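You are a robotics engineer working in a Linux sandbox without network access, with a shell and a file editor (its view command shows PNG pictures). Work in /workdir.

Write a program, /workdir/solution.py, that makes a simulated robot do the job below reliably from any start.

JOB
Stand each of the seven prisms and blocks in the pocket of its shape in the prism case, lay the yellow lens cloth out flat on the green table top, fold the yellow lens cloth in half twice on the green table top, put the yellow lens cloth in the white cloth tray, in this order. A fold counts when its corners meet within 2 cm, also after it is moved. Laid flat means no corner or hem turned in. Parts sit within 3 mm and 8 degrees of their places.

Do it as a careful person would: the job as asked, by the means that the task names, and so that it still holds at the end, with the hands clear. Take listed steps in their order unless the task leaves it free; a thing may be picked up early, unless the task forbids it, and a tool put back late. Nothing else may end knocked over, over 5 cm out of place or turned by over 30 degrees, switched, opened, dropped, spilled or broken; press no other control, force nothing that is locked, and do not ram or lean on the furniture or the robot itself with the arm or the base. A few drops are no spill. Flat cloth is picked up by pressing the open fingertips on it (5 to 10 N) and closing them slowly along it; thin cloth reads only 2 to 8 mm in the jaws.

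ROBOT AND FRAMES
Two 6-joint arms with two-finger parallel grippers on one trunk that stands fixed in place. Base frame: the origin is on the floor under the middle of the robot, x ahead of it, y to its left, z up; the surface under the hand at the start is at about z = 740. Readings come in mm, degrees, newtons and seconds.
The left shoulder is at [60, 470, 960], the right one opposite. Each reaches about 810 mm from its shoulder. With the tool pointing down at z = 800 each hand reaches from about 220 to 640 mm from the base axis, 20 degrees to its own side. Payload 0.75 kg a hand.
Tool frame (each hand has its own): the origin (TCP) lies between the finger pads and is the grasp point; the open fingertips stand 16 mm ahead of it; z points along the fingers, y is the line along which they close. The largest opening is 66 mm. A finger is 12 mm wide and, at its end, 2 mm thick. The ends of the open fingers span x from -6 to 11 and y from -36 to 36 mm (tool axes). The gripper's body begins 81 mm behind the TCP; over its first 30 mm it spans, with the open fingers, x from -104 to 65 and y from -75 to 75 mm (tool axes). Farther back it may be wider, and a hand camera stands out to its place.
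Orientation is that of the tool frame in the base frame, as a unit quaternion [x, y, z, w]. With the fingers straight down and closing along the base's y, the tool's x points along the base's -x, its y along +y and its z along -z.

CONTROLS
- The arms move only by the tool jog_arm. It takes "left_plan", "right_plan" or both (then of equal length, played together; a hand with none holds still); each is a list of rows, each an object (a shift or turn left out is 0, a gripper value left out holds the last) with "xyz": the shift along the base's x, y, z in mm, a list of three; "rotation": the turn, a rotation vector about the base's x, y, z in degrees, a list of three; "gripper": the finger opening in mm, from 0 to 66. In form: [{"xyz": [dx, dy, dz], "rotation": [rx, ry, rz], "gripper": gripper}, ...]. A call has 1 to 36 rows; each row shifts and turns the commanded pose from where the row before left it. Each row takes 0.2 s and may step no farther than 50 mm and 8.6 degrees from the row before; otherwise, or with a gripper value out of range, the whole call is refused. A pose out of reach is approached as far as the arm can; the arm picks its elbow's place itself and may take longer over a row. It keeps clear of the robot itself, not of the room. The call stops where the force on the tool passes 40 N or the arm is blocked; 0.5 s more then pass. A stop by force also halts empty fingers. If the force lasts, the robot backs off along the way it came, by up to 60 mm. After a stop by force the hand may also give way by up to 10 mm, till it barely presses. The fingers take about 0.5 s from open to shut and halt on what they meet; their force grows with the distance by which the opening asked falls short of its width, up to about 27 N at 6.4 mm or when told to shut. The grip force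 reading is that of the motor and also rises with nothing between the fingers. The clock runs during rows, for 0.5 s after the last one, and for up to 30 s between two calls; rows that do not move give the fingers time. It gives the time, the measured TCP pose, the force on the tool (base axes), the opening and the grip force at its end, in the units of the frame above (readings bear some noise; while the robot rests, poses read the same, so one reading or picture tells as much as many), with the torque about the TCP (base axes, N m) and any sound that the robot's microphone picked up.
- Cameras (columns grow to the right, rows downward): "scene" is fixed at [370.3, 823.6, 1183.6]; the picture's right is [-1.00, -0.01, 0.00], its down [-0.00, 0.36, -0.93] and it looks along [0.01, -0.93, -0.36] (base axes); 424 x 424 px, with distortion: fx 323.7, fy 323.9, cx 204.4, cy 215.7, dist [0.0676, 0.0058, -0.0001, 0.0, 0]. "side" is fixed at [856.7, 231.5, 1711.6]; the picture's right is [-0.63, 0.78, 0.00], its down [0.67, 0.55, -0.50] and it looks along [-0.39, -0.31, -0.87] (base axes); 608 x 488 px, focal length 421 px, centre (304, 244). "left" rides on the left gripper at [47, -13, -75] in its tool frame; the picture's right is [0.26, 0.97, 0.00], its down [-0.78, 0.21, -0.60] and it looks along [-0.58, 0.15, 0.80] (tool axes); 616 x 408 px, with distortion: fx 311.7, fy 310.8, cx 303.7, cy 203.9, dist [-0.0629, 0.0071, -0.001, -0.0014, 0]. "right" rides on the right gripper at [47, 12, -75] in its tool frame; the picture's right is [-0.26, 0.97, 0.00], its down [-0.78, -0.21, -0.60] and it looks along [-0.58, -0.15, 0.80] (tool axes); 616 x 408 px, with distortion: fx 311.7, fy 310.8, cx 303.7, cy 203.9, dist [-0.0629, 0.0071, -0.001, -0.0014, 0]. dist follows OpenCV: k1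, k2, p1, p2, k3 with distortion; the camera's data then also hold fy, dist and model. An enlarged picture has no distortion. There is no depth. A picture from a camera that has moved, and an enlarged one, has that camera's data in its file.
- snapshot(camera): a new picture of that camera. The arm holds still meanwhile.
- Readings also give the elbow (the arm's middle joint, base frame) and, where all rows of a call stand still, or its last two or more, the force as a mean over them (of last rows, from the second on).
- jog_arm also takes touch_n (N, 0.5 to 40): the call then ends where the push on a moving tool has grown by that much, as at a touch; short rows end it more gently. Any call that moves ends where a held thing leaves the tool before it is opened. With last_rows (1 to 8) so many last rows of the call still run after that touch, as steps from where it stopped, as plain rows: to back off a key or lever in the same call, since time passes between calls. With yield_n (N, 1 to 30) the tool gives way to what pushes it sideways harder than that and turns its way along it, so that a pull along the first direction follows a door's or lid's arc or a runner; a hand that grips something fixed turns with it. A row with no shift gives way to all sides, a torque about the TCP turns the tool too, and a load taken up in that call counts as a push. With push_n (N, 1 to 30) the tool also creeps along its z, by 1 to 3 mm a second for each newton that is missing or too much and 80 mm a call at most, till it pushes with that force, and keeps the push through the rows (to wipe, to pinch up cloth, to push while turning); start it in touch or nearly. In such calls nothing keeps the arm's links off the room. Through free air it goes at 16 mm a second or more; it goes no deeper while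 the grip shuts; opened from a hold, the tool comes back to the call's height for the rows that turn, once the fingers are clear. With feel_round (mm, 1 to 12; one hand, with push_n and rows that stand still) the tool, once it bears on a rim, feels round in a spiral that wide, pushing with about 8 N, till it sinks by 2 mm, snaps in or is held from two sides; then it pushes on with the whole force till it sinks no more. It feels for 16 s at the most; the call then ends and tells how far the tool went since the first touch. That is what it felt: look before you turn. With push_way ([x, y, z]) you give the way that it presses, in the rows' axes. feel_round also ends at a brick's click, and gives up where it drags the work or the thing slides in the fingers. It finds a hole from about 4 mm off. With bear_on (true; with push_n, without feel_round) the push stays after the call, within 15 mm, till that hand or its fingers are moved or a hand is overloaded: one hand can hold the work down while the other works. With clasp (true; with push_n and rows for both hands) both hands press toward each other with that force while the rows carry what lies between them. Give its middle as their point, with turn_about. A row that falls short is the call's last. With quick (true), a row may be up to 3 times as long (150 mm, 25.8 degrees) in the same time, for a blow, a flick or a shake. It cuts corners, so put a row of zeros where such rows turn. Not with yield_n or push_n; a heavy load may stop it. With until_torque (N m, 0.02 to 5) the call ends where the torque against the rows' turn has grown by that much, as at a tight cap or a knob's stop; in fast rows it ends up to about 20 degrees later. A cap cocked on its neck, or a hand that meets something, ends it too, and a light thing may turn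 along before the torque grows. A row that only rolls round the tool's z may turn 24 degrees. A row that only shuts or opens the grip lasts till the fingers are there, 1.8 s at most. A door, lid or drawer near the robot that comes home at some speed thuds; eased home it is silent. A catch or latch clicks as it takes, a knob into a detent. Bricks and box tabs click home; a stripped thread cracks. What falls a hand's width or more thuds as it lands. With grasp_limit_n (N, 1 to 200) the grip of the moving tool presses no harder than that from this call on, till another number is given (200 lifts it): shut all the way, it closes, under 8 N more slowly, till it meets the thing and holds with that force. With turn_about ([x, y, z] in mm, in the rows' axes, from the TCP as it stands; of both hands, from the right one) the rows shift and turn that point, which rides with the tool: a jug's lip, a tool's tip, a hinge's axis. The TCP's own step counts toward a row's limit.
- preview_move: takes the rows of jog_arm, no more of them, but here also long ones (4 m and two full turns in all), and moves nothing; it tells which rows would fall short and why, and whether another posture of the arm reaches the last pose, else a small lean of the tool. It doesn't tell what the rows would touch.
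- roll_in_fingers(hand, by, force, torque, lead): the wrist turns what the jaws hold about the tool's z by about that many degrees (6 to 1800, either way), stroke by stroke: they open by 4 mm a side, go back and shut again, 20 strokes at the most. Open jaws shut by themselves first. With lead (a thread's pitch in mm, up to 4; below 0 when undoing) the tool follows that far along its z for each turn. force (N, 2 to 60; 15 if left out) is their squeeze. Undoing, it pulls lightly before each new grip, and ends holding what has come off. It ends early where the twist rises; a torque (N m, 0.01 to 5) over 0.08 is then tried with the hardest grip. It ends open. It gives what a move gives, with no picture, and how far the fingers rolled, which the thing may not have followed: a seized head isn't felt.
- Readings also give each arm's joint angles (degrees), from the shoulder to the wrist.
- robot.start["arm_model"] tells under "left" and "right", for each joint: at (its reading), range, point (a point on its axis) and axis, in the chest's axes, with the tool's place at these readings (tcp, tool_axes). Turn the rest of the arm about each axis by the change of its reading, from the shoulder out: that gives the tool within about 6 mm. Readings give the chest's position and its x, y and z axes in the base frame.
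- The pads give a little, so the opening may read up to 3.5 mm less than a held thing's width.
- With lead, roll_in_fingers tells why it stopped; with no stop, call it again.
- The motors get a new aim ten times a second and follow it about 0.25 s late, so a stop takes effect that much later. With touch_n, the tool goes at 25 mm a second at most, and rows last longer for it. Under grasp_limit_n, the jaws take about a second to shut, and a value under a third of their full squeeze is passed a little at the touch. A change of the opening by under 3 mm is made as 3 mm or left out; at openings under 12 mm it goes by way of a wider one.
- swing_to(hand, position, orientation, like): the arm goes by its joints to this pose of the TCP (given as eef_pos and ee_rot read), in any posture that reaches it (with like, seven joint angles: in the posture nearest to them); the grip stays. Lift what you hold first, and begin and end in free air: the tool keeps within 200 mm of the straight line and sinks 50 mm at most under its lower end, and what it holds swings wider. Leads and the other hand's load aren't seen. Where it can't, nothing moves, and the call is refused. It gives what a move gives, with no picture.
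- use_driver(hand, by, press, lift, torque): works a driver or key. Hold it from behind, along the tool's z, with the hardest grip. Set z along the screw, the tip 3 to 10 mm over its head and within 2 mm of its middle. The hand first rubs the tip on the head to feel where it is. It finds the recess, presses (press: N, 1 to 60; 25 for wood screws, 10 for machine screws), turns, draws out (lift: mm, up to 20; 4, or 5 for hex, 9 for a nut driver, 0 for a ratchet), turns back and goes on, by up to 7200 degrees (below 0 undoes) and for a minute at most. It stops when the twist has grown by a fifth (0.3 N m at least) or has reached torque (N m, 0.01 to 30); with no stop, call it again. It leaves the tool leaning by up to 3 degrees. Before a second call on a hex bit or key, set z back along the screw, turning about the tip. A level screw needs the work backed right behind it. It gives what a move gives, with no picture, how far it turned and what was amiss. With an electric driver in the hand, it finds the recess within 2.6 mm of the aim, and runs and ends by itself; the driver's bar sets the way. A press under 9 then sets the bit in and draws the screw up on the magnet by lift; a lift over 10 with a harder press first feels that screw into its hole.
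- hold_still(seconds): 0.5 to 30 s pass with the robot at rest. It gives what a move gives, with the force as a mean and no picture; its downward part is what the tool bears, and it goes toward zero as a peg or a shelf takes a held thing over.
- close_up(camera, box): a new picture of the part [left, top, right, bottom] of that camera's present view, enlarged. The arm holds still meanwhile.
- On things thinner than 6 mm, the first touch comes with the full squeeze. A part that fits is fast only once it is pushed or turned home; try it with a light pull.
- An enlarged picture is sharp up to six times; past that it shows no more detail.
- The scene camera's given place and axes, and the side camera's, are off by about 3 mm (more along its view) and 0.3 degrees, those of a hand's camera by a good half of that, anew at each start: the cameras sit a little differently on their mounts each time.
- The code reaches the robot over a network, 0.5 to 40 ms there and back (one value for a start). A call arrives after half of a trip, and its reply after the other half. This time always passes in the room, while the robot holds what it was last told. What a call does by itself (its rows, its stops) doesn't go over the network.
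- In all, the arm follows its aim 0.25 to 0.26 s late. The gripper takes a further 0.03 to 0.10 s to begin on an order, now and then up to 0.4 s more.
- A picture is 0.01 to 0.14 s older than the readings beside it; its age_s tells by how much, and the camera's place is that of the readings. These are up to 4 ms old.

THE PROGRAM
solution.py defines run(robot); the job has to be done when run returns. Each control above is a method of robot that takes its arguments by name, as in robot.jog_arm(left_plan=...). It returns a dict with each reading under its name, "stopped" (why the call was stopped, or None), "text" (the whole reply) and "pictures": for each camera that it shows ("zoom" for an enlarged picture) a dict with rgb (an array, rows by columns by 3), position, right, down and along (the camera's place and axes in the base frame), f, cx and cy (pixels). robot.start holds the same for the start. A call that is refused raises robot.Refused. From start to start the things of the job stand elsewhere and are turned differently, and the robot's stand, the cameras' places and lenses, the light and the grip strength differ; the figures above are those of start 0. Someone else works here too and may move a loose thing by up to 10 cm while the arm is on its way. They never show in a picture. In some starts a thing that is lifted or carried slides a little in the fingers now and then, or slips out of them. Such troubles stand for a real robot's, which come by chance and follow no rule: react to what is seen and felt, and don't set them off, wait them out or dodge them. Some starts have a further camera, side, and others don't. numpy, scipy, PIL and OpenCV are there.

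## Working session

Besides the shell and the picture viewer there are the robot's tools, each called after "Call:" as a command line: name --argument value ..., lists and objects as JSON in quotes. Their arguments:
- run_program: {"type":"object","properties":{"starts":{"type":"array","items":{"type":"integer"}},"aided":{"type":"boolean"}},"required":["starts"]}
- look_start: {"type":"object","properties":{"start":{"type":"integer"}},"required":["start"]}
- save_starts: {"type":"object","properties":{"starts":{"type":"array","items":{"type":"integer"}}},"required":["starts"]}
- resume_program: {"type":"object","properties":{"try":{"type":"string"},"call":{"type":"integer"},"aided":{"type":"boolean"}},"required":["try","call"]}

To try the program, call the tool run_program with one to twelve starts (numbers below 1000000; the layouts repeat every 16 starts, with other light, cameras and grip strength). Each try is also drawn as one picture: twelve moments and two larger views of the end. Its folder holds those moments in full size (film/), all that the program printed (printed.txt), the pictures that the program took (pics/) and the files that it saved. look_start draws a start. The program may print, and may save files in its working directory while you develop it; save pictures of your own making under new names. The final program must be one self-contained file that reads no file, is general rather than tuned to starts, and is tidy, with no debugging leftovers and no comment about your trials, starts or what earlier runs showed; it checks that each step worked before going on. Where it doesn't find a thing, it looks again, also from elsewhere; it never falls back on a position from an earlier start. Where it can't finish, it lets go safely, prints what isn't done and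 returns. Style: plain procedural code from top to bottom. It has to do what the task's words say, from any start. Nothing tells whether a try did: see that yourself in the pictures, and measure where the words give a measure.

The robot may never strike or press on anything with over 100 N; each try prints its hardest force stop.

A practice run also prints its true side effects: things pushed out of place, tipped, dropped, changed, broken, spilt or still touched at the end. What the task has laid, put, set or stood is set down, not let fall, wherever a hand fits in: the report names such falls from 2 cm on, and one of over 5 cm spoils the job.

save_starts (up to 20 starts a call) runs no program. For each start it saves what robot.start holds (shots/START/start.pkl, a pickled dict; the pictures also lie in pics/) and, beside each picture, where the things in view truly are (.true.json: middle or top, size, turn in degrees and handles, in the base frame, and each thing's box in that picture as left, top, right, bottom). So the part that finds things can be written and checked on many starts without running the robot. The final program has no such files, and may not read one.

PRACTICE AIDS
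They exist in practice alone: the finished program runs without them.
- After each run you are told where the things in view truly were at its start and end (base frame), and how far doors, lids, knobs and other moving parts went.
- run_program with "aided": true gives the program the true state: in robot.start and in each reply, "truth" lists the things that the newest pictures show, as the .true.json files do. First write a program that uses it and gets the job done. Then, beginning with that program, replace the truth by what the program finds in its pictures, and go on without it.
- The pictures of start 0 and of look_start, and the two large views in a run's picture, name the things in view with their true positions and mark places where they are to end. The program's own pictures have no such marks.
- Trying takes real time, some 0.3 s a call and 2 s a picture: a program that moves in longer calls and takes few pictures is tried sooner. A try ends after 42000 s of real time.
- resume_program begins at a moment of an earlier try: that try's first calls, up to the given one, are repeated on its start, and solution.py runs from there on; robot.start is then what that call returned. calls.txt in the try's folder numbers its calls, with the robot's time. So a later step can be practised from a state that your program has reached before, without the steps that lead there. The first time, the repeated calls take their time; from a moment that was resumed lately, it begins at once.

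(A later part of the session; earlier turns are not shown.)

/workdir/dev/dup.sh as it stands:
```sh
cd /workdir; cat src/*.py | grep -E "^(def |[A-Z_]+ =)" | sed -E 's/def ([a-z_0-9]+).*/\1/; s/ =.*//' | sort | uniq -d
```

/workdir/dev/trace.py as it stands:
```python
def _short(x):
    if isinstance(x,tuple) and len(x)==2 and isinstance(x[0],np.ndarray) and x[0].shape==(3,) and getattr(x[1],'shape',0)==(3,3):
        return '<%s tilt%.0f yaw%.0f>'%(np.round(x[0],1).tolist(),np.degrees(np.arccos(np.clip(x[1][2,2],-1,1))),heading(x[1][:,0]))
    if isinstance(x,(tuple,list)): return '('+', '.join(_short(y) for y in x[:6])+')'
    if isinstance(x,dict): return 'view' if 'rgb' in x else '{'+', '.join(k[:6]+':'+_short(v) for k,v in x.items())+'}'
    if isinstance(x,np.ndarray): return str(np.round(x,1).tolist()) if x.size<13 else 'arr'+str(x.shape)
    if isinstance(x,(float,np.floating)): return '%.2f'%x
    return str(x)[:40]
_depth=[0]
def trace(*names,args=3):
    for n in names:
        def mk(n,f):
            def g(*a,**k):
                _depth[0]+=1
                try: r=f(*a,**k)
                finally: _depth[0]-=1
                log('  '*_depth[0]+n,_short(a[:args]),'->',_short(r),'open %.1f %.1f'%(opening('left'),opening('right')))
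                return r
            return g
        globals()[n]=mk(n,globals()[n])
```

```bash
cd /workdir && cat src/90_start.py && cat dev/sp2.py && python3 dev/sp2.py 117 | cut -c1-260 | head -70
```

```text
# ---------------------------------------------------------------- the job

TIME_ALLOWED = 8000.0


def wake_up(robot):
    start = robot.start
    world.update(robot=robot, sightings=[], stay=0, case=None, loose={}, seated={}, missed=[],
                 lenses={camera: as_view(picture) for camera, picture in start["pictures"].items()})
    for hand in HANDS:
        shoulder = np.array(start["arm_model"][hand]["point"][1]) + [0.0, 0.0, start["chest position"][2]]
        world[hand] = {"shoulder": shoulder, "calibration": np.zeros(len(CALIBRATION_SPREAD)), "slack": np.zeros(6)}
        world[hand]["q"] = read_joints(hand, start)
        world[hand]["mount"] = compose(inverse(tool(hand)), world["lenses"][hand]["pose"])
    take_readings(start)


def get_ready():
    """Find the case and calibrate both arms on it. Tells whether it was found."""
    if not locate_case():
        return False
    for k, hand in enumerate(HANDS):
        step_aside([HANDS[1 - k]])
        if not calibrate_arm(hand, HANDS[:k + 1]) and locate_case():
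            calibrate_arm(hand, HANDS[:k + 1])
    step_aside(["right"])
    return True


def do_cloth(done):
    """Spread, fold and stow the cloth, anew where a step has failed; the check on its corners eases as time goes by."""
    if not clear_place():
        return
    checkpoint("cal")
    for _ in range(25):
        steps = fold_and_stow(16.0 + (world["readings"]["clock"] / 3500.0) ** 3)
        log("OUT", steps)
        done[1:] = [steps > k for k in range(3)]
        put_down(world["place"])
        if steps == 3 or world["readings"]["clock"] > TIME_ALLOWED:
            break
    if not restore_tray():
        print("The cloth tray does not stand where it stood.")


def clear_hands():
    """Lower what a hand still holds till it touches, let go of it and take both hands up."""
    for hand in HANDS:
        if opening(hand) > 0.8 and world["readings"][hand + "_gripper_force"] > 4.0:
            move({hand: [shifted(tool(hand), (TABLE_Z + 8.0 - tip(hand)[2]) * UP)]}, 5.0, touch_n=15.0)
            release([hand], opening(hand) + 16.0)
        move({hand: [shifted(tool(hand), max(0.0, TABLE_Z + 70.0 - tip(hand)[2]) * UP)]}, 15.0)
    step_aside(HANDS)


def run(robot):
    steps = ("standing all prisms and blocks in their pockets", "laying the cloth out flat",
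             "folding the cloth twice with its corners meeting", "putting the cloth in the tray")
    done = [False] * len(steps)
    wake_up(robot)
    try:
        if get_ready():
            checkpoint("ready")
            done[0] = stand_prisms()
            checkpoint("prisms")
            do_cloth(done)
    except robot.Refused as refusal:
        print("The robot refused a move:", refusal)
    finally:
        clear_hands()
    for step in itertools.compress(steps, np.logical_not(done)):
        print("Not done:", step)
# sp2.py NNN : one line per spreading
import sys,re,glob
for r in sorted(glob.glob('/workdir/runs/%s*'%sys.argv[1])):
    line=''; t0=None
    for l in open(r+'/out.txt'):
        m=re.match(r'\[(\d+) (\d+)s\] +(.*)',l)
        if not m: continue
        t=m[3]; now=int(m[2])
        if t.startswith(('CHECKPOINT cal','OUT')):
            if line: print(r[-3:],now-t0,line,'FAILED')
            t0=now; line=''; continue
        if t0 is None: continue
        if t.startswith('SEE'): line+=' %d'%(100*float(t.split()[2]))
        elif t.startswith('CHOSE'): line+=' L%d'%t.count('([')
        elif t.startswith('PINCH'): line+=('m' if float(t.split('open ')[1].split()[0])<1.25 else 'c' if int(re.search(r' d(\d+)',t)[1])<25 else 'x')
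        elif t.startswith('NO PLAN') and not line.endswith('NP'): line+=' NP'
        elif 'held thing left' in t: line+=' slip'
        elif t.startswith('smooth'): line+='t'
        elif t.startswith(('scrape','swivel')): line+=' '+t[:2].upper()+('!' if 'False' in t else '')
        elif t.startswith('RES flat'): print(r[-3:],now-t0,line,'FLAT'); line=''; t0=None
    if line: print(r[-3:],now-t0,line,'...')
129 182  21 L1mc 41 L2cc 92t 91ttt 91 FLAT
129 372  24 L1c 38 L2xx 47 L2cc 89t 90ttt 89 SC 90t 90 SW 84 SC 90tt 91 FLAT
129 413  46 L2cc 88 L2xc 81 L2cc 84t 85tt 87 SC 91t 91 SW 91 SW 87 SC 92ttt 91 SW 92 FLAT
130 177  19 L1x 33 L2xx 64 L2cmc 91t 91t 91 FLAT
130 49  90t 91t 91 FLAT
130 1291  91t 91t 91 SW 91 SC 92tt 93 SW 92 SC 93ttt 92 93 L2cc 92tt 93t 92 SC 94tt 93 SW 93 SC 94ttt 94 94 L2cmc 93tt 93ttt 93 SC 94tt 94 SW 93 SC 94ttt 94 94 L2cmc 93tt 94t 93 SC 94tt 94 SW 93 SC 94ttt 94 93 L2cc 93tt 94t ...
131 241  20 L1c 26 L2mcx 65 L2cx 81 SW 80 L2cc 91t 92t 91 FLAT
131 539  44 L2xmx 47 L2xmx 32 L2xx 32 L2xc 46 L2 slipxmc 28 L2 28 L2cc 39 L2cc 56 L2cx 56 L2cc 89tt 88t 88 SC 91tt 90 FLAT
131 226  24 L1c 57 L2cc 45 L2cx 62 L2cc 92t 91t 90 FLAT
132 204  20 L1c slip 21 L1c 38 L2cx 37 L2cc 92t 92t 92 FLAT
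132 155  24 L2xx slip 24 L2xc 32 L2cc 92t 93t 91 FLAT
132 349  23 L1c 41 L2cx 65 SW 65 L2xc 78 L2xc 92t 92ttt 93 SC 94t 93 FLAT
133 266  18 L1mmm 19 L1x 30 L2cx 46 L2xc 92t 91ttt 92 FLAT
133 982  24 L1c 42 L2xx 56 L2xc 51 L2mcc 30 L2xc 74 L2cc 93t 93ttt 93 SC 94t 94 SW 89 SC 93ttt 94 94 L2cc 94tt 95t 94 SC 95tt 95 SW 94 SC 95ttt 95 SW 85 SW 90 SC 94tt ...
134 215  17 L1c 36 L2cx 80 L2cc 91t 92ttt 92 FLAT
134 589  22 L1c 45 L2xx 54 L2cc 72 SW 69 L2cx 71 L2xc 76 SW 74 L2cx 89tt 89t 88 88 L2cc 91 L2cc 92t 92ttt 92 SW 92 FLAT
135 370  18 L1mmc 41 L2xc 49 L2xc 80 L2cc 91t 92ttt 91 SC 92tt 92 FLAT
135 915  23 L1c 26 L2cmmm 26 L2mcx 30 L2 slipxx 31 L2xmc 51 L2cc 89tt 90t 89 SW 88 SC 90tt 90 SW 90 SW 90 SW 89 SW 89 SW 90 SW 90 SW 90 SW 90 SW 89 SW 90 SW 90 90 L2cc 91t 92ttt ...
136 251  18 L1mmx 31 L2cc slip 30 L2cx 56 L2cc 90t 90ttt 91 FLAT
136 264  24 L1c 49 L2xc 72 L2xc 72 L2cc 93tt 92ttt 93 FLAT
136 318  23 L1c 47 L2xx 34 L2xx 64 L2cx slip 63 L2xx 62 L2cc 91t 92ttt 92 FLAT
137 229  19 L1x 36 L2cx 44 L2xc 92tt 92ttt 93 FLAT
137 1017  24 L1x 32 L2xx 37 L2 slipcx 62 L2 slipcc slip 61 L2cc 61 L2xc slip 44 L2 slipxc 32 L2xm slipc 28 L2xx 72 L2xc 88t 87t 88 SC 92tt 92 SW 91 SC 93ttt 93 SW 92 SC 93ttt 93 SW 93 93 L2cc 92 L2cc 94t 94t 94 SW 94 SC ...
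138 166  16 L1c 37 L2cc 92t 92ttt 92 FLAT
138 502  23 L1c 41 L2xc 79 L2cc 92t 94ttt 94 SW 92 SC 94tt 94 SW 88 SC 94t 92 SW 92 92 L2cc 93t 93t 92 FLAT
138 168  47 L2cc 93tt 93t 92 SC 94t 94 FLAT
139 185  18 L1c 47 L2cc 91tt 92ttt 93 FLAT
139 526  23 L1c 37 L2cc 39 L2cx 33 L2xx 27 L2 26 L2xc 53 L2cc 80 L2xx 52 L2xx 40 L2cx 86tt 86ttt 89 FLAT
140 230  18 L1c 52 L2xc 67 L2mcc 91t 91ttt 92 FLAT
140 379  47 L2cc 81t 83t 82 SC 83t 83 SW 83 SC 83ttt 83 SW 83 SC 94t 93 SW 93 FLAT
140 318  23 L2xx 45 L2xc 52 L2cc 88t 88ttt 89 SW 89 SW 89 SW 90 FLAT
```

```bash
cd /workdir && cat dev/e86.py dev/e87.py && cat dev/ov.sh && ls runs | tail -14
```

```text
# the real job, with logs; then further cycles while time is left
PROBE[0]=False
trace('pick','set_down','move_prism',args=1)
trace('stand_prisms','corners_meet','restore_tray','stow_packet',args=0)
def measures(quad,outline,depth,length):
    r=_meas(quad,outline,depth,length); T=TC(); D=np.sort(np.linalg.norm(T[:,None]-T[None],axis=2),axis=1)
    log('   verdict',r,'true %.0f'%(D[:,1].max() if length>200 or depth>200 else D.max())); return r
def probe(tag,x):
    if tag=='spread':
        side,c,n,s=x; T=TC(); T=T[np.linalg.norm(T[:,:2]-c['at'],axis=1)<120]
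        D=np.linalg.norm(T[:,None]-T[None],axis=2).max(initial=0); D2=np.linalg.norm(T[:,None,:2]-T[None,:,:2],axis=2).max(initial=0)
        where='tray' if np.linalg.norm(c['at']-world['tray'][0][:2])<150 else 'packet' if len(T)>2 else 'strip'
        VIEWS[-1]['peek']=('peek '+where,0,int(side),52,c,None); log('SPREAD',where,int(side),'tips',n,'est',np.round(s),'true %.0f/%.0f'%(D,D2))
_sc2=see_cloth
def see_cloth():
    if world['readings']['clock']>LIMIT+100 and world.get('phase')=='spread': raise RuntimeError('time')
    return _sc2()
_spr=spread_cloth
def spread_cloth():
    world['phase']='spread'; r=_spr(); world['phase']='fold'; return r
_fs=fold_and_stow
def fold_and_stow(within):
    r=_fs(within)
    if r==3:
        log('ACCEPTED'); result('end')
        if world['readings']['clock']<TIME_ALLOWED:
            o,q=see_quadrangle(); world['open corners']=[dict(corner_of(o,q,1),doubt=0.0)]; return 1
    return r
LIMIT=2000; TIME_ALLOWED=LIMIT-300
main=real_run
LIMIT=1500; TIME_ALLOWED=LIMIT-150
def stand_prisms():
    for n in OUTLINES:
        if n in TRUTH: world['loose'][n]=(np.array(TRUTH[n]['centre']),np.eye(3))
    return True
for d in runs/$1_*; do echo -n "== ${d##*start}: "; grep -E "CHECKPOINT (prisms|flat)|OUT|SPREAD|ACCEPTED|verdict False|in tray|Traceback|restore_tray.*False" $d/out.txt | sed -E 's/^\[[0-9]+ //; s/CHECKPOINT //; s/^[0-9]+s\] SPREAD //; s/ tips [0-9]+ est//; s/ +/ /g' | cut -c1-70 | tr '\n' ';'; echo; done
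115_start127
116_start119
117_start129
117_start130
117_start131
117_start132
117_start133
117_start134
117_start135
117_start136
117_start137
117_start138
117_start139
117_start140
```

```bash
cd /workdir && grep -E "OPEN|FLATTEN|MEASURES|verdict|RES|OUT|CHOSE" runs/117_start130/out.txt | cut -c1-230 | head -70
```

```text
[56 98s] CHOSE {'right': ([570.0, -541.0], 4)}
[70 133s] CHOSE {'left': ([412.0, -1.0], 12), 'right': ([640.0, -121.0], 5)}
[93 173s] CHOSE {'left': ([329.0, -28.0], 2), 'right': ([371.0, -311.0], 23)}
[121 225s] OPEN [(1, 4), (2, 4), (5, 6), (19, 17)] [287. 288. 288. 286.]
[121 225s] FLATTEN [0 0 1 1] [0 0 0 0] [1 0 0 1] [(0, 3), (1, 2)]
[132 255s] OPEN [(3, 3), (3, 5), (5, 3), (18, 13)] [289. 290. 288. 286.]
[132 255s] FLATTEN [0 0 1 1] [0 0 0 0] [1 0 0 1] [(0, 3)]
[142 273s] OPEN [(4, 8), (4, 4), (5, 5), (18, 4)] [287. 291. 288. 280.]
[142 273s] FLATTEN [0 0 0 0] [0 0 0 0] [1 0 0 1] []
[142 273s] RES flat max 407 []
[145 274s] MEASURES [289. 291. 286. 280.] 19
[145 274s]    verdict False true 284
[145 274s] RES brought max 407 []
[145 274s] OUT 1
[148 275s] OPEN [(3, 6), (4, 5), (6, 5), (19, 44)] [288. 291. 287. 281.]
[148 275s] FLATTEN [0 0 1 1] [0 0 0 0] [1 0 0 1] [(0, 3), (1, 2)]
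[159 305s] OPEN [(2, 4), (3, 1), (3, 1), (20, 4)] [286. 291. 288. 283.]
[159 305s] FLATTEN [0 0 0 0] [0 0 0 0] [1 0 0 1] [(0, 3)]
[169 323s] OPEN [(4, 5), (3, 2), (3, 2), (18, 5)] [288. 291. 287. 284.]
[169 323s] FLATTEN [0 0 0 0] [0 0 0 0] [1 0 0 1] []
[169 323s] RES flat max 410 []
[172 324s] MEASURES [288. 290. 287. 283.] 20
[172 324s]    verdict False true 284
[172 324s] RES brought max 410 []
[172 324s] OUT 1
[175 325s] OPEN [(4, 6), (3, 3), (5, 3), (18, 8)] [288. 291. 287. 283.]
[175 325s] FLATTEN [0 0 1 1] [0 0 0 0] [1 0 0 1] [(0, 3), (1, 2)]
[186 355s] OPEN [(4, 5), (3, 3), (4, 3), (19, 8)] [287. 290. 287. 286.]
[186 355s] FLATTEN [0 0 1 1] [0 0 0 0] [1 0 0 1] [(0, 3)]
[196 373s] OPEN [(5, 8), (3, 1), (5, 2), (19, 44)] [289. 292. 287. 282.]
[196 373s] FLATTEN [0 0 1 1] [0 0 0 0] [1 0 0 1] []
[211 401s] OPEN [(5, 5), (4, 6), (26, 56), (3, 3)] [283. 286. 295. 288.]
[211 401s] FLATTEN [0 1 1 0] [0 0 0 0] [0 0 1 1] []
[226 430s] OPEN [(3, 2), (5, 6), (24, 46), (2, 6)] [288. 290. 294. 287.]
[226 430s] FLATTEN [0 1 1 0] [0 1 0 0] [0 0 1 1] [(1, 2)]
[243 476s] OPEN [(2, -1), (5, 2), (10, 21), (2, 7)] [286. 288. 294. 286.]
[243 476s] FLATTEN [0 1 1 0] [0 1 0 0] [0 0 1 1] []
[258 504s] OPEN [(5, 5), (13, 19), (6, 2), (2, -2)] [285. 293. 292. 283.]
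[258 504s] FLATTEN [1 1 0 0] [1 0 0 0] [0 1 1 0] []
[273 533s] OPEN [(6, 3), (13, 20), (5, 3), (1, 1)] [290. 294. 291. 287.]
[273 533s] FLATTEN [1 1 0 0] [1 1 0 0] [0 1 1 0] [(1, 2)]
[296 591s] OPEN [(5, 2), (13, 21), (5, 4), (2, 2)] [288. 291. 291. 287.]
[296 591s] FLATTEN [1 1 0 0] [1 1 0 0] [0 1 1 0] []
[299 592s] CHOSE {'left': ([543.0, -12.0], 7), 'right': ([538.0, -297.0], 10)}
[316 625s] OPEN [(3, 6), (13, 20), (7, 3), (1, 1)] [286. 294. 292. 283.]
[316 625s] FLATTEN [1 1 0 0] [0 0 0 0] [1 0 0 1] [(0, 3), (1, 2)]
[334 670s] OPEN [(2, 2), (12, 20), (5, 1), (2, 3)] [287. 293. 294. 288.]
[334 670s] FLATTEN [1 1 0 0] [0 0 0 0] [1 0 0 1] [(0, 3)]
[343 686s] OPEN [(6, 4), (14, 20), (5, 3), (2, 1)] [287. 295. 289. 284.]
[343 686s] FLATTEN [1 1 0 0] [0 0 0 0] [1 0 0 1] []
[358 714s] OPEN [(4, 2), (13, 20), (3, 1), (1, -2)] [290. 293. 293. 287.]
[358 714s] FLATTEN [1 1 0 0] [0 1 0 0] [1 0 0 1] [(1, 2)]
[376 758s] OPEN [(3, 3), (12, 20), (4, 1), (1, 1)] [289. 294. 293. 287.]
[376 758s] FLATTEN [1 1 0 0] [0 1 0 0] [1 0 0 1] []
[391 787s] OPEN [(4, 3), (8, 9), (10, 23), (4, 0)] [287. 291. 292. 290.]
[391 787s] FLATTEN [0 1 1 0] [0 0 1 0] [1 1 0 0] []
[405 815s] OPEN [(5, 5), (9, 10), (11, 22), (4, 4)] [291. 295. 291. 290.]
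[405 815s] FLATTEN [0 1 1 0] [0 1 1 0] [1 1 0 0] [(1, 2)]
[429 873s] OPEN [(4, 0), (8, 10), (12, 23), (5, 4)] [289. 294. 294. 289.]
[429 873s] FLATTEN [0 1 1 0] [0 1 1 0] [1 1 0 0] []
[432 874s] CHOSE {'left': ([535.0, -9.0], 5), 'right': ([543.0, -294.0], 15)}
[460 922s] OPEN [(7, 10), (9, 10), (10, 21), (2, 3)] [290. 293. 287. 288.]
[460 922s] FLATTEN [0 1 1 0] [0 0 0 0] [1 0 0 1] [(0, 3), (1, 2)]
[477 968s] OPEN [(8, 11), (9, 9), (11, 22), (1, 5)] [291. 293. 290. 289.]
[477 968s] FLATTEN [0 1 1 0] [0 0 0 0] [1 0 0 1] [(0, 3)]
[500 1025s] OPEN [(7, 6), (9, 6), (11, 21), (0, 3)] [291. 294. 289. 286.]
[500 1025s] FLATTEN [0 1 1 0] [0 0 0 0] [1 0 0 1] []
[514 1053s] OPEN [(6, 8), (8, 6), (11, 23), (0, 3)] [292. 295. 290. 286.]
[514 1053s] FLATTEN [0 1 1 0] [0 1 0 0] [1 0 0 1] [(1, 2)]
[530 1098s] OPEN [(6, 10), (7, 3), (11, 23), (0, 3)] [291. 295. 291. 287.]
```

```bash
cd /workdir && grep -E "OPEN|FLATTEN|MEASURES|verdict|OUT|CHOSE|swivel" runs/117_start135/out.txt | cut -c1-200 | sed -n 28,80p
```

```text
[340 684s]    verdict True true 12
[345 692s] OUT 1
[348 696s] CHOSE {'right': ([595.0, -171.0], 3)}
[363 730s] CHOSE {'left': ([353.0, -36.0], 37), 'right': ([567.0, -153.0], 4)}
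[396 782s] CHOSE {'left': ([401.0, 75.0], 2), 'right': ([502.0, -150.0], 50)}
[427 839s] CHOSE {'left': ([559.0, 38.0], 9), 'right': ([468.0, -177.0], 34)}
[461 894s] CHOSE {'left': ([579.0, 109.0], 4), 'right': ([308.0, 95.0], 6)}
[494 953s] CHOSE {'left': ([356.0, -73.0], 9), 'right': ([586.0, -213.0], 4)}
[512 991s] OPEN [(21, 46), (11, 6), (7, 14), (-5, -2)] [293. 284. 281. 280.]
[512 991s] FLATTEN [1 1 1 1] [0 0 0 0] [1 0 0 1] [(0, 3), (1, 2)]
[529 1039s] OPEN [(23, 46), (7, 3), (3, 8), (-5, -2)] [291. 282. 281. 287.]
[529 1039s] FLATTEN [1 0 0 1] [0 0 0 0] [1 0 0 1] [(0, 3)]
[539 1058s] OPEN [(22, 46), (9, 1), (4, 9), (-1, -2)] [292. 286. 281. 279.]
[539 1058s] FLATTEN [1 0 0 1] [0 0 0 0] [1 0 0 1] []
[551 1084s]   swivel () -> True open 49.8 50.0
[554 1087s] OPEN [(3, -2), (26, 57), (10, 5), (7, 19)] [291. 283. 282. 278.]
[554 1087s] FLATTEN [1 1 1 1] [0 0 0 0] [1 1 0 0] []
[569 1118s] OPEN [(0, 1), (30, 59), (11, 6), (8, 21)] [288. 294. 289. 277.]
[569 1118s] FLATTEN [1 1 1 1] [0 1 0 0] [1 1 0 0] [(1, 2)]
[587 1164s] OPEN [(0, 3), (6, 6), (13, 4), (10, 25)] [286. 295. 285. 278.]
[587 1164s] FLATTEN [0 0 1 1] [0 1 0 0] [1 1 0 0] []
[599 1189s]   swivel () -> True open 50.0 49.8
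[602 1192s] OPEN [(8, 20), (12, 0), (3, 6), (0, 1)] [292. 284. 283. 283.]
[602 1192s] FLATTEN [1 0 0 1] [1 0 0 0] [1 0 0 1] []
[614 1217s]   swivel () -> True open 50.0 49.8
[617 1220s] OPEN [(14, 8), (2, 6), (5, 4), (8, 26)] [284. 280. 285. 291.]
[617 1220s] FLATTEN [0 0 1 1] [0 0 0 1] [0 0 1 1] []
[629 1246s]   swivel () -> True open 50.0 49.8
[632 1248s] OPEN [(10, 20), (8, 10), (5, 10), (12, 10)] [285. 283. 287. 284.]
[632 1248s] FLATTEN [1 0 1 1] [0 0 1 0] [0 1 1 0] []
[644 1274s]   swivel () -> True open 50.0 49.8
[647 1277s] OPEN [(13, 11), (3, 6), (4, 6), (7, 20)] [289. 280. 284. 283.]
[647 1277s] FLATTEN [1 0 1 1] [0 0 0 1] [0 0 1 1] []
[659 1303s]   swivel () -> True open 50.0 49.8
[662 1306s] OPEN [(9, 20), (8, 8), (6, 8), (11, 8)] [286. 286. 287. 282.]
[662 1306s] FLATTEN [1 0 0 1] [0 0 1 0] [0 1 1 0] []
[674 1331s]   swivel () -> True open 50.0 49.8
[677 1334s] OPEN [(12, 12), (3, 5), (5, 7), (5, 20)] [291. 281. 284. 282.]
[677 1334s] FLATTEN [1 0 1 1] [0 0 0 1] [0 0 1 1] []
[690 1361s]   swivel () -> True open 50.0 49.8
[693 1364s] OPEN [(10, 22), (8, 10), (6, 8), (12, 13)] [285. 287. 288. 284.]
[693 1364s] FLATTEN [1 0 1 1] [0 0 1 0] [0 1 1 0] []
[705 1389s]   swivel () -> True open 50.0 49.8
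[708 1392s] OPEN [(11, 9), (3, 6), (4, 6), (7, 22)] [290. 283. 283. 284.]
[708 1392s] FLATTEN [0 0 1 1] [0 0 0 1] [0 0 1 1] []
[720 1417s]   swivel () -> True open 50.0 49.8
[723 1420s] OPEN [(10, 21), (8, 10), (6, 8), (13, 13)] [286. 283. 288. 283.]
[723 1420s] FLATTEN [1 0 1 1] [0 0 1 0] [0 1 1 0] []
[735 1446s]   swivel () -> True open 50.0 49.8
[738 1449s] OPEN [(10, 10), (3, 6), (4, 5), (7, 21)] [287. 281. 286. 286.]
[738 1449s] FLATTEN [1 0 1 1] [0 0 0 1] [0 0 1 1] []
[749 1474s]   swivel () -> True open 50.0 49.8
[752 1477s] OPEN [(10, 21), (8, 10), (5, 7), (11, 8)] [286. 284. 287. 283.]
```

```bash
cd /workdir && cat src/70_cloth.py && cat dev/off.py && cat dev/ws.py
```

```text
# ---------------------------------------------------------------- seeing the cloth and the tray

CLOTH_SIDE, TRAY_SIDE, TRAY_HEIGHT = 290.0, 210.0, 25.0
MAP_STEP = 2.0
MAP = grid_on((150, -800), (950, 600), MAP_STEP, TABLE_Z + 1.5)
SQUARE = np.array([[1.0, 1], [-1, 1], [-1, -1], [1, -1]]) / 2


def cloth_mask(view):
    """What is yellow in a picture, with the pale sheen on the ridges within it."""
    r, g, b = np.moveaxis(cv2.GaussianBlur(view["rgb"], (0, 0), 0.6) + 4.0, -1, 0).clip(1.0)
    yellow = r * g / (b * b) * (r > 0.9 * g) * (r < 1.55 * g) * (g > 35)
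    width = int(view["focal"] / 36) * 2 + 1
    within = cv2.morphologyEx((yellow > 3.0).astype(np.uint8), cv2.MORPH_CLOSE, np.ones((width, width), np.uint8))
    return (within > 0) & (yellow > 1.8)


def largest_patch(mask):
    labels = ndimage.label(mask)[0]
    return ndimage.binary_fill_holes(labels == 1 + np.bincount(labels.ravel(), minlength=2)[1:].argmax())


def depth_in(region):
    """How far each cell of the map lies inside a region; below zero outside it."""
    inner, outer = (cv2.distanceTransform(part.astype(np.uint8), cv2.DIST_L2, 5) for part in (region, ~region))
    return (inner - outer - np.where(region, 0.5, -0.5)).clip(-500, 500) * MAP_STEP


def map_at(values, points):
    cells = (np.asarray(points, float)[..., :2] - MAP[0, 0, :2]) / MAP_STEP
    return ndimage.map_coordinates(values, [cells[..., 1], cells[..., 0]], order=1, mode="nearest")


def region_of(polygon):
    cells = (np.asarray(polygon)[:, :2] - MAP[0, 0, :2]) / MAP_STEP * 16
    return cv2.fillPoly(np.zeros(MAP.shape[:2], np.uint8), [cells.round().astype(np.int32)], 1, shift=4) > 0


def outline_of(region):
    """Points round a region of the map, counter-clockwise and 2 mm apart."""
    contours = cv2.findContours(region.astype(np.uint8), cv2.RETR_EXTERNAL, cv2.CHAIN_APPROX_NONE)[0]
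    line = max(contours, key=len)[::-1, 0] * MAP_STEP + MAP[0, 0, :2]
    line = ndimage.gaussian_filter1d(line, 0.8, axis=0, mode="wrap")
    line = np.r_[line, line[:1]]
    marks = np.r_[0.0, np.cumsum(np.linalg.norm(np.diff(line, axis=0), axis=1))]
    return np.array([np.interp(np.arange(0.0, marks[-1] - 1.0, 2.0), marks, axis) for axis in line.T]).T


def rectangle(place, length, width):
    """The corners of a level rectangle round a pose, counter-clockwise from its far left one."""
    return apply(place, np.c_[SQUARE * [length, width], np.zeros(4)])


def tray_region():
    return region_of(rectangle(world["tray"], TRAY_SIDE, TRAY_SIDE))


def swing_all(goals, floor=TABLE_Z + 70.0, grip=66.0):
    """Take hands through free air to their joints, together."""
    tracks = {hand: swing_track(hand, q, floor, ()) for hand, q in goals.items()}
    follow(pace(tracks, 45.0), {hand: [grip] for hand in goals})
    return all(gap(tool(hand), tool_at(hand, q))[0] < 15.0 or swing(hand, q, floor) for hand, q in goals.items())


def rest(hand):
    return posture_for(hand, (world[hand]["shoulder"] + [280.0, 0.0, 60.0], pointing(0.0, 15.0)))


def step_aside(hands):
    for hand in hands:
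        if np.abs(world[hand]["q"] - rest(hand)).max() > 5.0:
            swing(hand, rest(hand))


def reach_to(hand, point):
    return np.linalg.norm(np.asarray(point)[..., :2] - world[hand]["shoulder"][:2], axis=-1)


def watch(spot):
    """Pictures of a spot of the table from high above, taken by the hands that are near enough."""
    target, goals = lifted(spot, TABLE_Z), {}
    near = sorted(HANDS, key=lambda hand: reach_to(hand, target))
    near = near if reach_to(near[1], target) <= 770.0 else near[:1]
    for hand in near:
        outward = heading(target - world[hand]["shoulder"])
        options = (viewpoint(hand, target, distance, sight_line(outward, tilt), (305, 95 + 50 * len(near)), outward)
                   for distance, tilt in ((510.0, 18.0), (460.0, 5.0), (435.0, -8.0), (380.0, -15.0)))
        goals[hand] = next((q for q in options if q is not None), None)
    near = [hand for hand in near if goals[hand] is not None]
    if len(near) == 2 and apart_at(goals) < 30.0:
        near = near[:1]
    swing_all({hand: goals[hand] if hand in near else rest(hand) for hand in HANDS})
    return [look(hand) for hand in near]


def chart(views, region=True):
    """Maps of the cloth within a region, of the bare table and of all that the views show."""
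    yellow, seen = share_seen(views, [cloth_mask(view) for view in views], MAP)
    green = share_seen(views, [table_and_glass(view)[0] for view in views], MAP)[0]
    return largest_patch(region & (yellow > np.maximum(0.3, 1.1 * green))), green > 0.3, seen > 0.5


def see_cloth():
    """The cloth's outline, from as many views as it takes to see all of it; None if it is nowhere on the table."""
    views, spot, outline = [], world["cloth"], None
    elsewhere = [(450, -50), (520, -380), (520, 250), (680, -250), (420, -600), (420, 550)]
    for _ in range(7):
        views += watch(spot)
        cloth, _, seen = chart(views)
        if cloth.sum() * MAP_STEP ** 2 < 5000.0:
            spot = elsewhere[0]
            elsewhere = elsewhere[1:] + [spot]
            continue
        outline, world["cloth"] = outline_of(cloth), MAP[cloth].mean(axis=0)
        cut = outline[map_at(depth_in(seen), outline) < 3.0]
        if len(cut) < 3:
            break
        spot = cut[np.linalg.norm(cut - spot[:2], axis=1).argmax()]
    return outline


def area_of(outline):
    return cv2.contourArea(outline.astype(np.float32))


def four_corners(outline, out):
    """An outline's corners as a rectangle's, counter-clockwise from the far left one as seen along the heading `out`."""
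    yaw = out + wrap(cv2.minAreaRect(outline.astype(np.float32))[2] - out, 90.0)
    return [{"at": outline[(outline @ bearing(yaw + angle)[:2]).argmax()], "inward": yaw + angle + 180.0, "angle": 90.0}
            for angle in (45.0, 135.0, 225.0, 315.0)]


def shape_of(outline, corners):
    """The lengths of the left, near, right and far side between four corners, and how far the outline strays from them."""
    points = np.array([corner["at"] for corner in corners])
    stray = max(abs(cv2.pointPolygonTest(points.astype(np.float32), point, True)) for point in outline.tolist())
    return np.linalg.norm(np.roll(points, -1, axis=0) - points, axis=1), stray


def quadrangle(outline, out):
    """Where straight lines along an outline's four sides meet, counter-clockwise from the far left as seen along `out`."""
    ends, lines = np.array([corner["at"] for corner in four_corners(outline, out)]), []
    for first, last in zip(ends, np.roll(ends, -1, axis=0)):
        length, along = np.linalg.norm(last - first), unit(last - first)
        x, y = np.array([along, [-along[1], along[0]]]) @ (outline - (first + last) / 2).T
        own = (np.abs(x) < 0.5 * length - 14.0) & (np.abs(y) < 35.0)
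        dx, dy, *point = cv2.fitLine((outline[own] if own.sum() > 5 else np.array([first, last])).astype(np.float32),
                                     cv2.DIST_HUBER, 1.5, 0.01, 0.01).ravel()
        lines.append([-dy, dx, dy * point[0] - dx * point[1]])
    meetings = np.cross(np.roll(lines, 1, axis=0), lines)
    return meetings[:, :2] / (meetings[:, 2:] + 1e-9)


def corner_of(outline, quad, k):
    """A corner of the cloth's quadrangle, with how far the cloth stops short of it and how blunt it is there."""
    inward = heading(unit(quad[k - 1] - quad[k]) + unit(quad[(k + 1) % 4] - quad[k]))
    depth, across = ((outline - quad[k]) @ turn(2, inward)[:2, :2]).T
    return {"at": quad[k], "inward": inward, "angle": 90.0, "short": depth.min(), "blunt": np.ptp(across[depth < depth.min() + 9.0]) - 18.0}


def frame_of(spot):
    return lifted(spot["at"], TABLE_Z), turn(2, spot["inward"])


def find_tip(hand, corner, within, height=2.0):
    """The cloth's corner near a given one, as a hand's camera shows it, and whether the table shows beyond it.
    None if no cloth lies there."""
    view, frame = look(hand), frame_of(corner)
    grid, free = grid_on((-within, -within), (within, within), 0.5, height), ~finger_mask(view)
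    yellow = sample(cloth_mask(view) & free, project(view, apply(frame, grid))) > 0.5
    points = grid[largest_patch(yellow) & yellow]
    if len(points) < 120:
        return None
    foremost = points[points[:, 0] < points[:, 0].min() + 20.0]
    point = np.array([foremost[:, 0].max() - 0.5 * np.sqrt(len(foremost)), foremost[:, 1].mean(), 0.0])
    beyond = apply(frame, point + grid_on((-3, -4), (0, 5), 1.0, height))
    return dict(corner, at=apply(frame, point)[:2], plain=sample(free, project(view, beyond)).min() > 0.5)


def innermost_line(strength):
    """The row in each column of a line of strong cells that runs right across a picture, as far down as one does."""
    gain, steps = strength * np.linspace(1.0, 4.0, len(strength))[:, None], np.arange(-4, 5)
    totals, bend = [gain[:, 0]], -0.03 * steps ** 2
    for column in gain.T[1:]:
        totals.append(column + ndimage.grey_dilation(totals[-1], structure=bend))
    rows = [totals.pop().argmax()]
    for total in totals[::-1]:
        near = np.clip(rows[-1] + steps, 0, len(total) - 1)
        rows.append(near[(total[near] + bend).argmax()])
    return np.array(rows[::-1])


def layer_tips(view, corner):
    """The tips of the layers at a corner of the folded cloth: those on its outline, and that of the innermost hem."""
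    grid = apply(frame_of(corner), grid_on((-30, -40), (65, 40), 0.25, 4.0)).transpose(1, 0, 2)
    pixels = project(view, grid)
    yellow, seen = sample(cloth_mask(view), pixels) > 0.5, inside(view, pixels, 12.0)
    if not yellow.any() or yellow[seen].all():
        return np.zeros((0, 3))
    red, _, blue = np.log(np.moveaxis(sample(view["rgb"], pixels), -1, 0) + 20.0)
    tint = cv2.GaussianBlur(red - blue, (0, 0), 1.2)
    own, other, shade = np.median(tint[yellow]), np.median(tint[seen & ~yellow]), np.median(red[yellow]) - red
    cloth = largest_patch((tint > other + (own - other) * np.interp(shade, (0.2, 0.6), (0.5, 0.68))) | yellow & (shade < 0.1))
    step = ndimage.gaussian_filter(np.where(cloth | yellow, red, 3.5), 1.6, order=(1, 0)).clip(0)
    hem = innermost_line(seen * np.minimum(ndimage.white_tophat(step, (17, 1)) / 0.012, 1.0) ** 2)
    rim = np.where(cloth.any(axis=0), cloth.argmax(axis=0), len(cloth) - 1)
    peaks = [find_peaks(slope * np.arange(len(rim)) - rim, prominence=3.0, wlen=41)[0] for slope in (-0.3, 0.3)]
    peaks = np.concatenate(peaks + [[rim.argmin()]])
    peaks, top = peaks[rim[peaks] < rim.min() + 100], ndimage.uniform_filter1d(hem.astype(float), 5).argmin()
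    return np.r_[grid[rim[peaks], peaks], [grid[hem[top], top]]]


def pose_of(quad):
    return lifted(quad.mean(axis=0), TABLE_Z), turn(2, heading(quad[0] + quad[3] - quad[1] - quad[2]))


def sides_of(quad):
    return np.linalg.norm(np.roll(quad, -1, axis=0) - quad, axis=1)


def find_tray(views):
    """The pose of the tray's floor, by matching a white square on the green; None if the views do not show it."""
    greens = [table_and_glass(view)[0] for view in views]
    whites = [(view["rgb"].min(axis=2) > 85) & ~green & ~cloth_mask(view) for view, green in zip(views, greens)]
    white, green = (share_seen(views, masks, MAP + (TRAY_HEIGHT - 4.0) * UP)[0] for masks in (whites, greens))
    evidence, half, best = np.float32(white * (MAP[..., 0] > 200.0) - green), 90, (0.0, None)
    for yaw in np.arange(-45.0, 45.0, 1.5):
        pattern = np.zeros((2 * half + 1, 2 * half + 1), np.float32)
        for side, value in ((TRAY_SIDE + 40.0, -1.0), (TRAY_SIDE, 1.0), (TRAY_SIDE - 70.0, 0.3)):
            corners = (SQUARE @ turn(2, yaw)[:2, :2].T * side / MAP_STEP + half) * 16
            cv2.fillPoly(pattern, [corners.round().astype(np.int32)], value, shift=4)
        _, score, _, (x, y) = cv2.minMaxLoc(cv2.filter2D(evidence, -1, pattern / np.abs(pattern).sum()))
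        if score > best[0]:
            best = (score, (lifted(MAP[y, x], TABLE_Z + 3.0), turn(2, yaw)))
    return best[1] if best[0] > 0.4 else None


def corners_along(outline):
    """The convex corners of an outline, each with its place, inward bisector and angle."""
    def angles(reach):
        ahead, behind = np.roll(outline, -reach, axis=0) - outline, np.roll(outline, reach, axis=0) - outline
        return np.degrees(np.arctan2(behind[:, 1], behind[:, 0]) - np.arctan2(ahead[:, 1], ahead[:, 0])) % 360, ahead

    wide, ahead = angles(14)
    fine = angles(6)[0]
    blunt = wide + fine
    peaks = np.flatnonzero((blunt == ndimage.minimum_filter1d(blunt, 21, mode="wrap")) & (wide < 150))
    return [{"at": outline[k], "inward": heading(ahead[k]) + wide[k] / 2, "angle": wide[k],
             "doubt": abs(wide[k] - 92.0) + 0.7 * abs(fine[k] - 98.0)} for k in peaks]


def choose_place(room):
    """The pose at which the flat cloth has room on the table, within reach of both hands."""
    clear = depth_in(~region_of(rectangle(world["case"], *2 * CASE_HALF[:2])))
    middles = grid_on((390, -220), (425, 5), 5.0, TABLE_Z).reshape(-1, 1, 3)
    rim = middles + along_outline(SQUARE * 295.0, 20.0, 0.0)[0]
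    nearest = map_at(clear, rim).min(axis=1)
    cost = 2.0 * (30.0 - map_at(room, rim[:, rim[0, :, 0] > 280.0]).min(axis=1)).clip(0)
    cost += 3.0 * (30.0 - nearest).clip(0) + 0.3 * (70.0 - nearest).clip(0) - 0.5 * middles[:, 0, 0]
    reach = reach_to("left", middles + [147.0, 147.0, 0.0])[:, 0]
    cost += 0.1 * reach + 0.4 * (reach - 670.0).clip(0) + 10.0 * (reach - 700.0).clip(0)
    return middles[cost.argmin(), 0], np.eye(3)
import glob,pickle,sys,time,json
import os; os.path.exists("/workdir/v/a.png") and os.remove("/workdir/v/a.png")
exec(''.join(open(f).read() for f in sorted(glob.glob('/workdir/src/*.py'))))
np.set_printoptions(precision=2,suppress=True,linewidth=200)
class Fake:
    def __init__(s,n): s.start=pickle.load(open(f'/workdir/shots/{n%16}/start.pkl','rb'))
def truth0(n): return {t['name']:t for t in json.load(open(f'/workdir/shots/{n%16}/pics/000_side.true.json'))['things']}
def load(run):
    L=pickle.load(open(f'/workdir/runs/{run}/log.pkl','rb')); world.update(L['world'])
    return L
def dec(v): return dict(v,rgb=cv2.imdecode(v['rgb'],1).astype(np.float32))
def show(ims,cols,w=None,fn='/workdir/v/a.png'):
    ims=[np.clip(i,0,255).astype(np.uint8) for i in ims]; ims=[np.dstack([i]*3) if i.ndim==2 else i for i in ims]
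    w=w or 1800//cols; h=int(w*ims[0].shape[0]/ims[0].shape[1]); o=[]
    for im in ims:
        s=min(w/im.shape[1],h/im.shape[0]); im=cv2.resize(im,None,fx=s,fy=s,interpolation=cv2.INTER_AREA)[:h,:w]; b=np.zeros((h,w,3),np.uint8); b[:im.shape[0],:im.shape[1]]=im; o.append(b)
    while len(o)%cols: o.append(np.zeros((h,w,3),np.uint8))
    cv2.imwrite(fn,np.vstack([np.hstack(o[i:i+cols]) for i in range(0,len(o),cols)])[:,:,::-1])
def draw_prism(im,view,name,pose,col=(255,0,0)):
    fr=wire_frame(name,1.5); w=edges_in_sight(fr,apply(inverse(pose),view['pose'][0]))
    for p in project(view,apply(pose,fr[0][w>0])): cv2.circle(im,(int(p[0]*8),int(p[1]*8)),6,col,-1,cv2.LINE_AA,3)
    return im
def u8(v): return np.ascontiguousarray(np.clip(v['rgb'],0,255).astype(np.uint8))
# ws.py cols RUN:from:to... : the cloth from above before each lay, with true corners and the pinched spots
exec(open('/workdir/dev/off.py').read())
import re
ims=[]
for a in sys.argv[2:]:
    run,lo,hi=a.split(':'); L=load(run); lines=open('/workdir/runs/%s/out.txt'%run).read().split('\n')
    for l in lines:
        if 'CHOSE' in l and int(lo)<=int(l[1:].split()[0])<=int(hi):
            n=int(l[1:].split()[0]); v=[v for v in L['views'] if v['n']<=n][-1]; T=np.array(v['truth']['yellow lens cloth']['own_corners']); c=world['place'][0]
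            g=grid_on(c[:2]-230,c[:2]+230,1.5,741.5).transpose(1,0,2)[::-1,::-1]; im=sample(dec(v)['rgb'],project(v,g)).astype(np.uint8).copy()
            px=lambda p:(int((c[1]+230-p[1])/1.5),int((c[0]+230-p[0])/1.5))
            for k,p in enumerate(T): cv2.putText(im,str(k),px(p),0,0.5,(255,0,0),2); cv2.circle(im,px(p),2,(255,0,0),-1)
            for h,(p,d) in (eval(l[l.index('CHOSE')+6:]) or {}).items(): cv2.circle(im,px(p),7,(0,0,255),1); cv2.putText(im,h[0],(px(p)[0]-16,px(p)[1]+14),0,0.6,(0,0,255),2)
            cv2.putText(im,'%s %d'%(run[-2:],n),(3,15),0,0.5,(255,255,255),1); ims.append(im)
show(ims,int(sys.argv[1]),260)
```

```bash
cd /workdir && cat dev/cj.py | cut -c1-260 && sed -n 1,400p dev/mk.sh
```

```text
trace('calibrate_arm','pinch','lay_down','push_tray','scrape','swivel','flatten','fold_over','stow',args=0)
def TC(): return np.array(TRUTH['yellow lens cloth']['own_corners'])
def own():
    t=TRUTH.get('yellow lens cloth'); return t and (np.array(t['own_corners']).astype(int).tolist(),t['lies_open'],t['top_z'])
_pw=plan_way
def plan_way(*a):
    r=_pw(*a)
    if r is None: log('NO PLAN')
    return r
_sc=see_cloth
def see_cloth():
    world['tag']='watch'; o=_sc(); world['tag']=None
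    if o is not None:
        sides,stray=shape_of(o,four_corners(o,0.)); log('SEE area',area_of(o)/9e4,sides.round(),stray,own())
        if area_of(o)>7e4 and TRUTH:
            q=quadrangle(o,0.); T=TC(); s=''
            for k in range(4):
                j=np.linalg.norm(q[k]-T[:,:2],axis=1).argmin(); c=corner_of(o,q,k)
                s+=' | d%2d z%2d s%2d b%2d'%(np.linalg.norm(q[k]-T[j,:2]),T[j,2]-740,c['short'],c['blunt'])
            log('STATE',TRUTH['yellow lens cloth']['lies_open'],'t%d'%(TRUTH['yellow lens cloth']['top_z']-740),s,sides_of(q).round().astype(int),q.mean(0).round().astype(int),round(heading(pose_of(q)[1][:,0])))
    return o
_insp=inspect
def inspect(ch):
    world['tag']='hover'; r=_insp(ch); world['tag']=None
    log(' inspect',{h[0]:(w['corner']['at'].round().tolist(),r and r[h]['at'].round().tolist(),round(w['yaw']),w['lean'],round(w['cost'])) for h,w in ch.items()}); return r
_pc=press_and_close
def press_and_close(ch):
    T=TC() if TRUTH else np.zeros((4,3)); _pc(ch)
    for h,w in ch.items():
        d=np.linalg.norm(T[:,:2]-w['corner']['at'],axis=1); k=d.argmin(); R=turn(2,-w['corner']['inward']); c=lifted(w['corner']['at'],TABLE_Z)
        log('PINCH',h[0],w['corner'].get('plies',1),int(w['depth']),'off %d lean %d ang %d r %d'%(wrap(w['yaw']+90-w['corner']['inward'],180),w['lean'],w['corner']['angle'],reach_to(h,c)),'k%d d%d z%d'%(k,d[k],T[k,2]-741),'open',opening(h),'touch',(R@(w.get('t
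PROBE=[True]
def probe(tag,hands):
    if tag.startswith('peek'): return peeks(tag,hands)
    if not PROBE[0]: return
    world['tag']='film:'+tag
    if tag=='tight':
        T=TC(); h=list(hands)[-1]; c=T[np.linalg.norm(T-tip(h),axis=1).argmin()]; look('scene',box_corners(lifted(c,750)+[-15,15,0],[35,35,10])); world['tag']=None; return
    for h in hands: look(h)
    if tag!='look': look('scene',box_corners(lifted(TC().mean(0),770),[130,160,40]))
    world['tag']='film:look' if tag=='look' else None
    if tag!='look': log('  probe',tag,TC().astype(int).tolist(),{h[0]:(tip(h).round().astype(int).tolist(),opening(h)) for h in hands})
def result(tag):
    if not TRUTH: return
    T=TC(); D=np.linalg.norm(T[:,None]-T[None],axis=2); VIEWS[-1]['result']=tag
    log('RES',tag,'max %.0f'%D.max(),['%d/%d: %+.0f %+.0f %+.0f'%(i,j,*(T[i]-T[j])) for i in range(4) for j in range(i) if D[i,j]<80])
def prepare(robot):
    wake_up(robot); locate_case(); swing('right',rest('right'),grip=66.)
    calibrate_arm('left',['left']); swing('left',rest('left')); calibrate_arm('right',['left','right'])
    for n in OUTLINES:
        if n in TRUTH: world['loose'][n]=(np.array(TRUTH[n]['centre']),np.eye(3))
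    clear_place(); checkpoint('cal')
def cloth_job(f=None):
    r=(f or fold_and_stow)(); log('FAILED',r); print(r)
    if r: put_down(world['place'])
    if not r: log('restored',restore_tray())
    result('end')
real_run=run
def run(robot): dev_run(robot,main)
_meas=measures
def measures(quad,outline,depth,length):
    r=_meas(quad,outline,depth,length); T=TC(); D=np.sort(np.linalg.norm(T[:,None]-T[None],axis=2),axis=1)
    worst=D[:,1].max() if length>200 else D.max(); log('   verdict',r,'true %.0f'%worst); return r or worst<40

def rel(tag,targets):
    if not TRUTH: return
    T=TC(); s=''
    for h,t in targets.items():
        s+=' |%s'%h[0]
        for a in range(4):
            d=turn(2,-t['inward'])@(T[a]-lifted(t['at'],741))
            if np.linalg.norm(d)<70: s+=' %d:%+d %+d z%d'%(a,*d.round())
    log('  REL',tag,s)
def low_view(p,h):
    o=[(p-back*bearing(h+e)+(38.-p[2]+740)*UP,h+e+ACROSS['right']*CAMYAW,lean,2*abs(e)+1.5*(110-back)) for back in (110.,90.,70.,50.) for e in (0,-12,12) for lean in (-15,0,15,30)]
    w=stances('right',[x for x in o if tip_pose(*x[:3])[0][0]>205.],66.)
    return w[0]['q'] if w else None
CAMYAW=10.
def peeks(tag,ks):
    if not ks: return
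    outline,quad=see_quadrangle(); VIEWS[-1]['quad']=(tag,quad,outline)
    for k in ks:
        c=corner_of(outline,quad,k); p=pinch_point(c,12.)+4*UP
        if 'tray' in tag: p=p+3*UP
        step_aside(['left'])
        for off,tilt in ((0,8),(-45,55),(0,52),(45,55)):
            q=viewpoint('right',p,210.,sight_line(c['inward']+off,tilt),(300,120)) if tilt<10 else low_view(p,c['inward']+off)
            if q is not None and swing('right',q,TABLE_Z+45.,grip=66.):
                world['tag']='film:'+tag; look('right',box_corners(p+8*bearing(c['inward']),[36,36,5])); VIEWS[-1]['peek']=(tag,k,off,tilt,c,quad); world['tag']=None
        rel(tag,{'right':c})
#!/bin/bash
cd /workdir; cat src/*.py dev/hooks.py dev/trace.py "$@" > solution.py; python3 -m py_compile solution.py
dev/dup.sh
```

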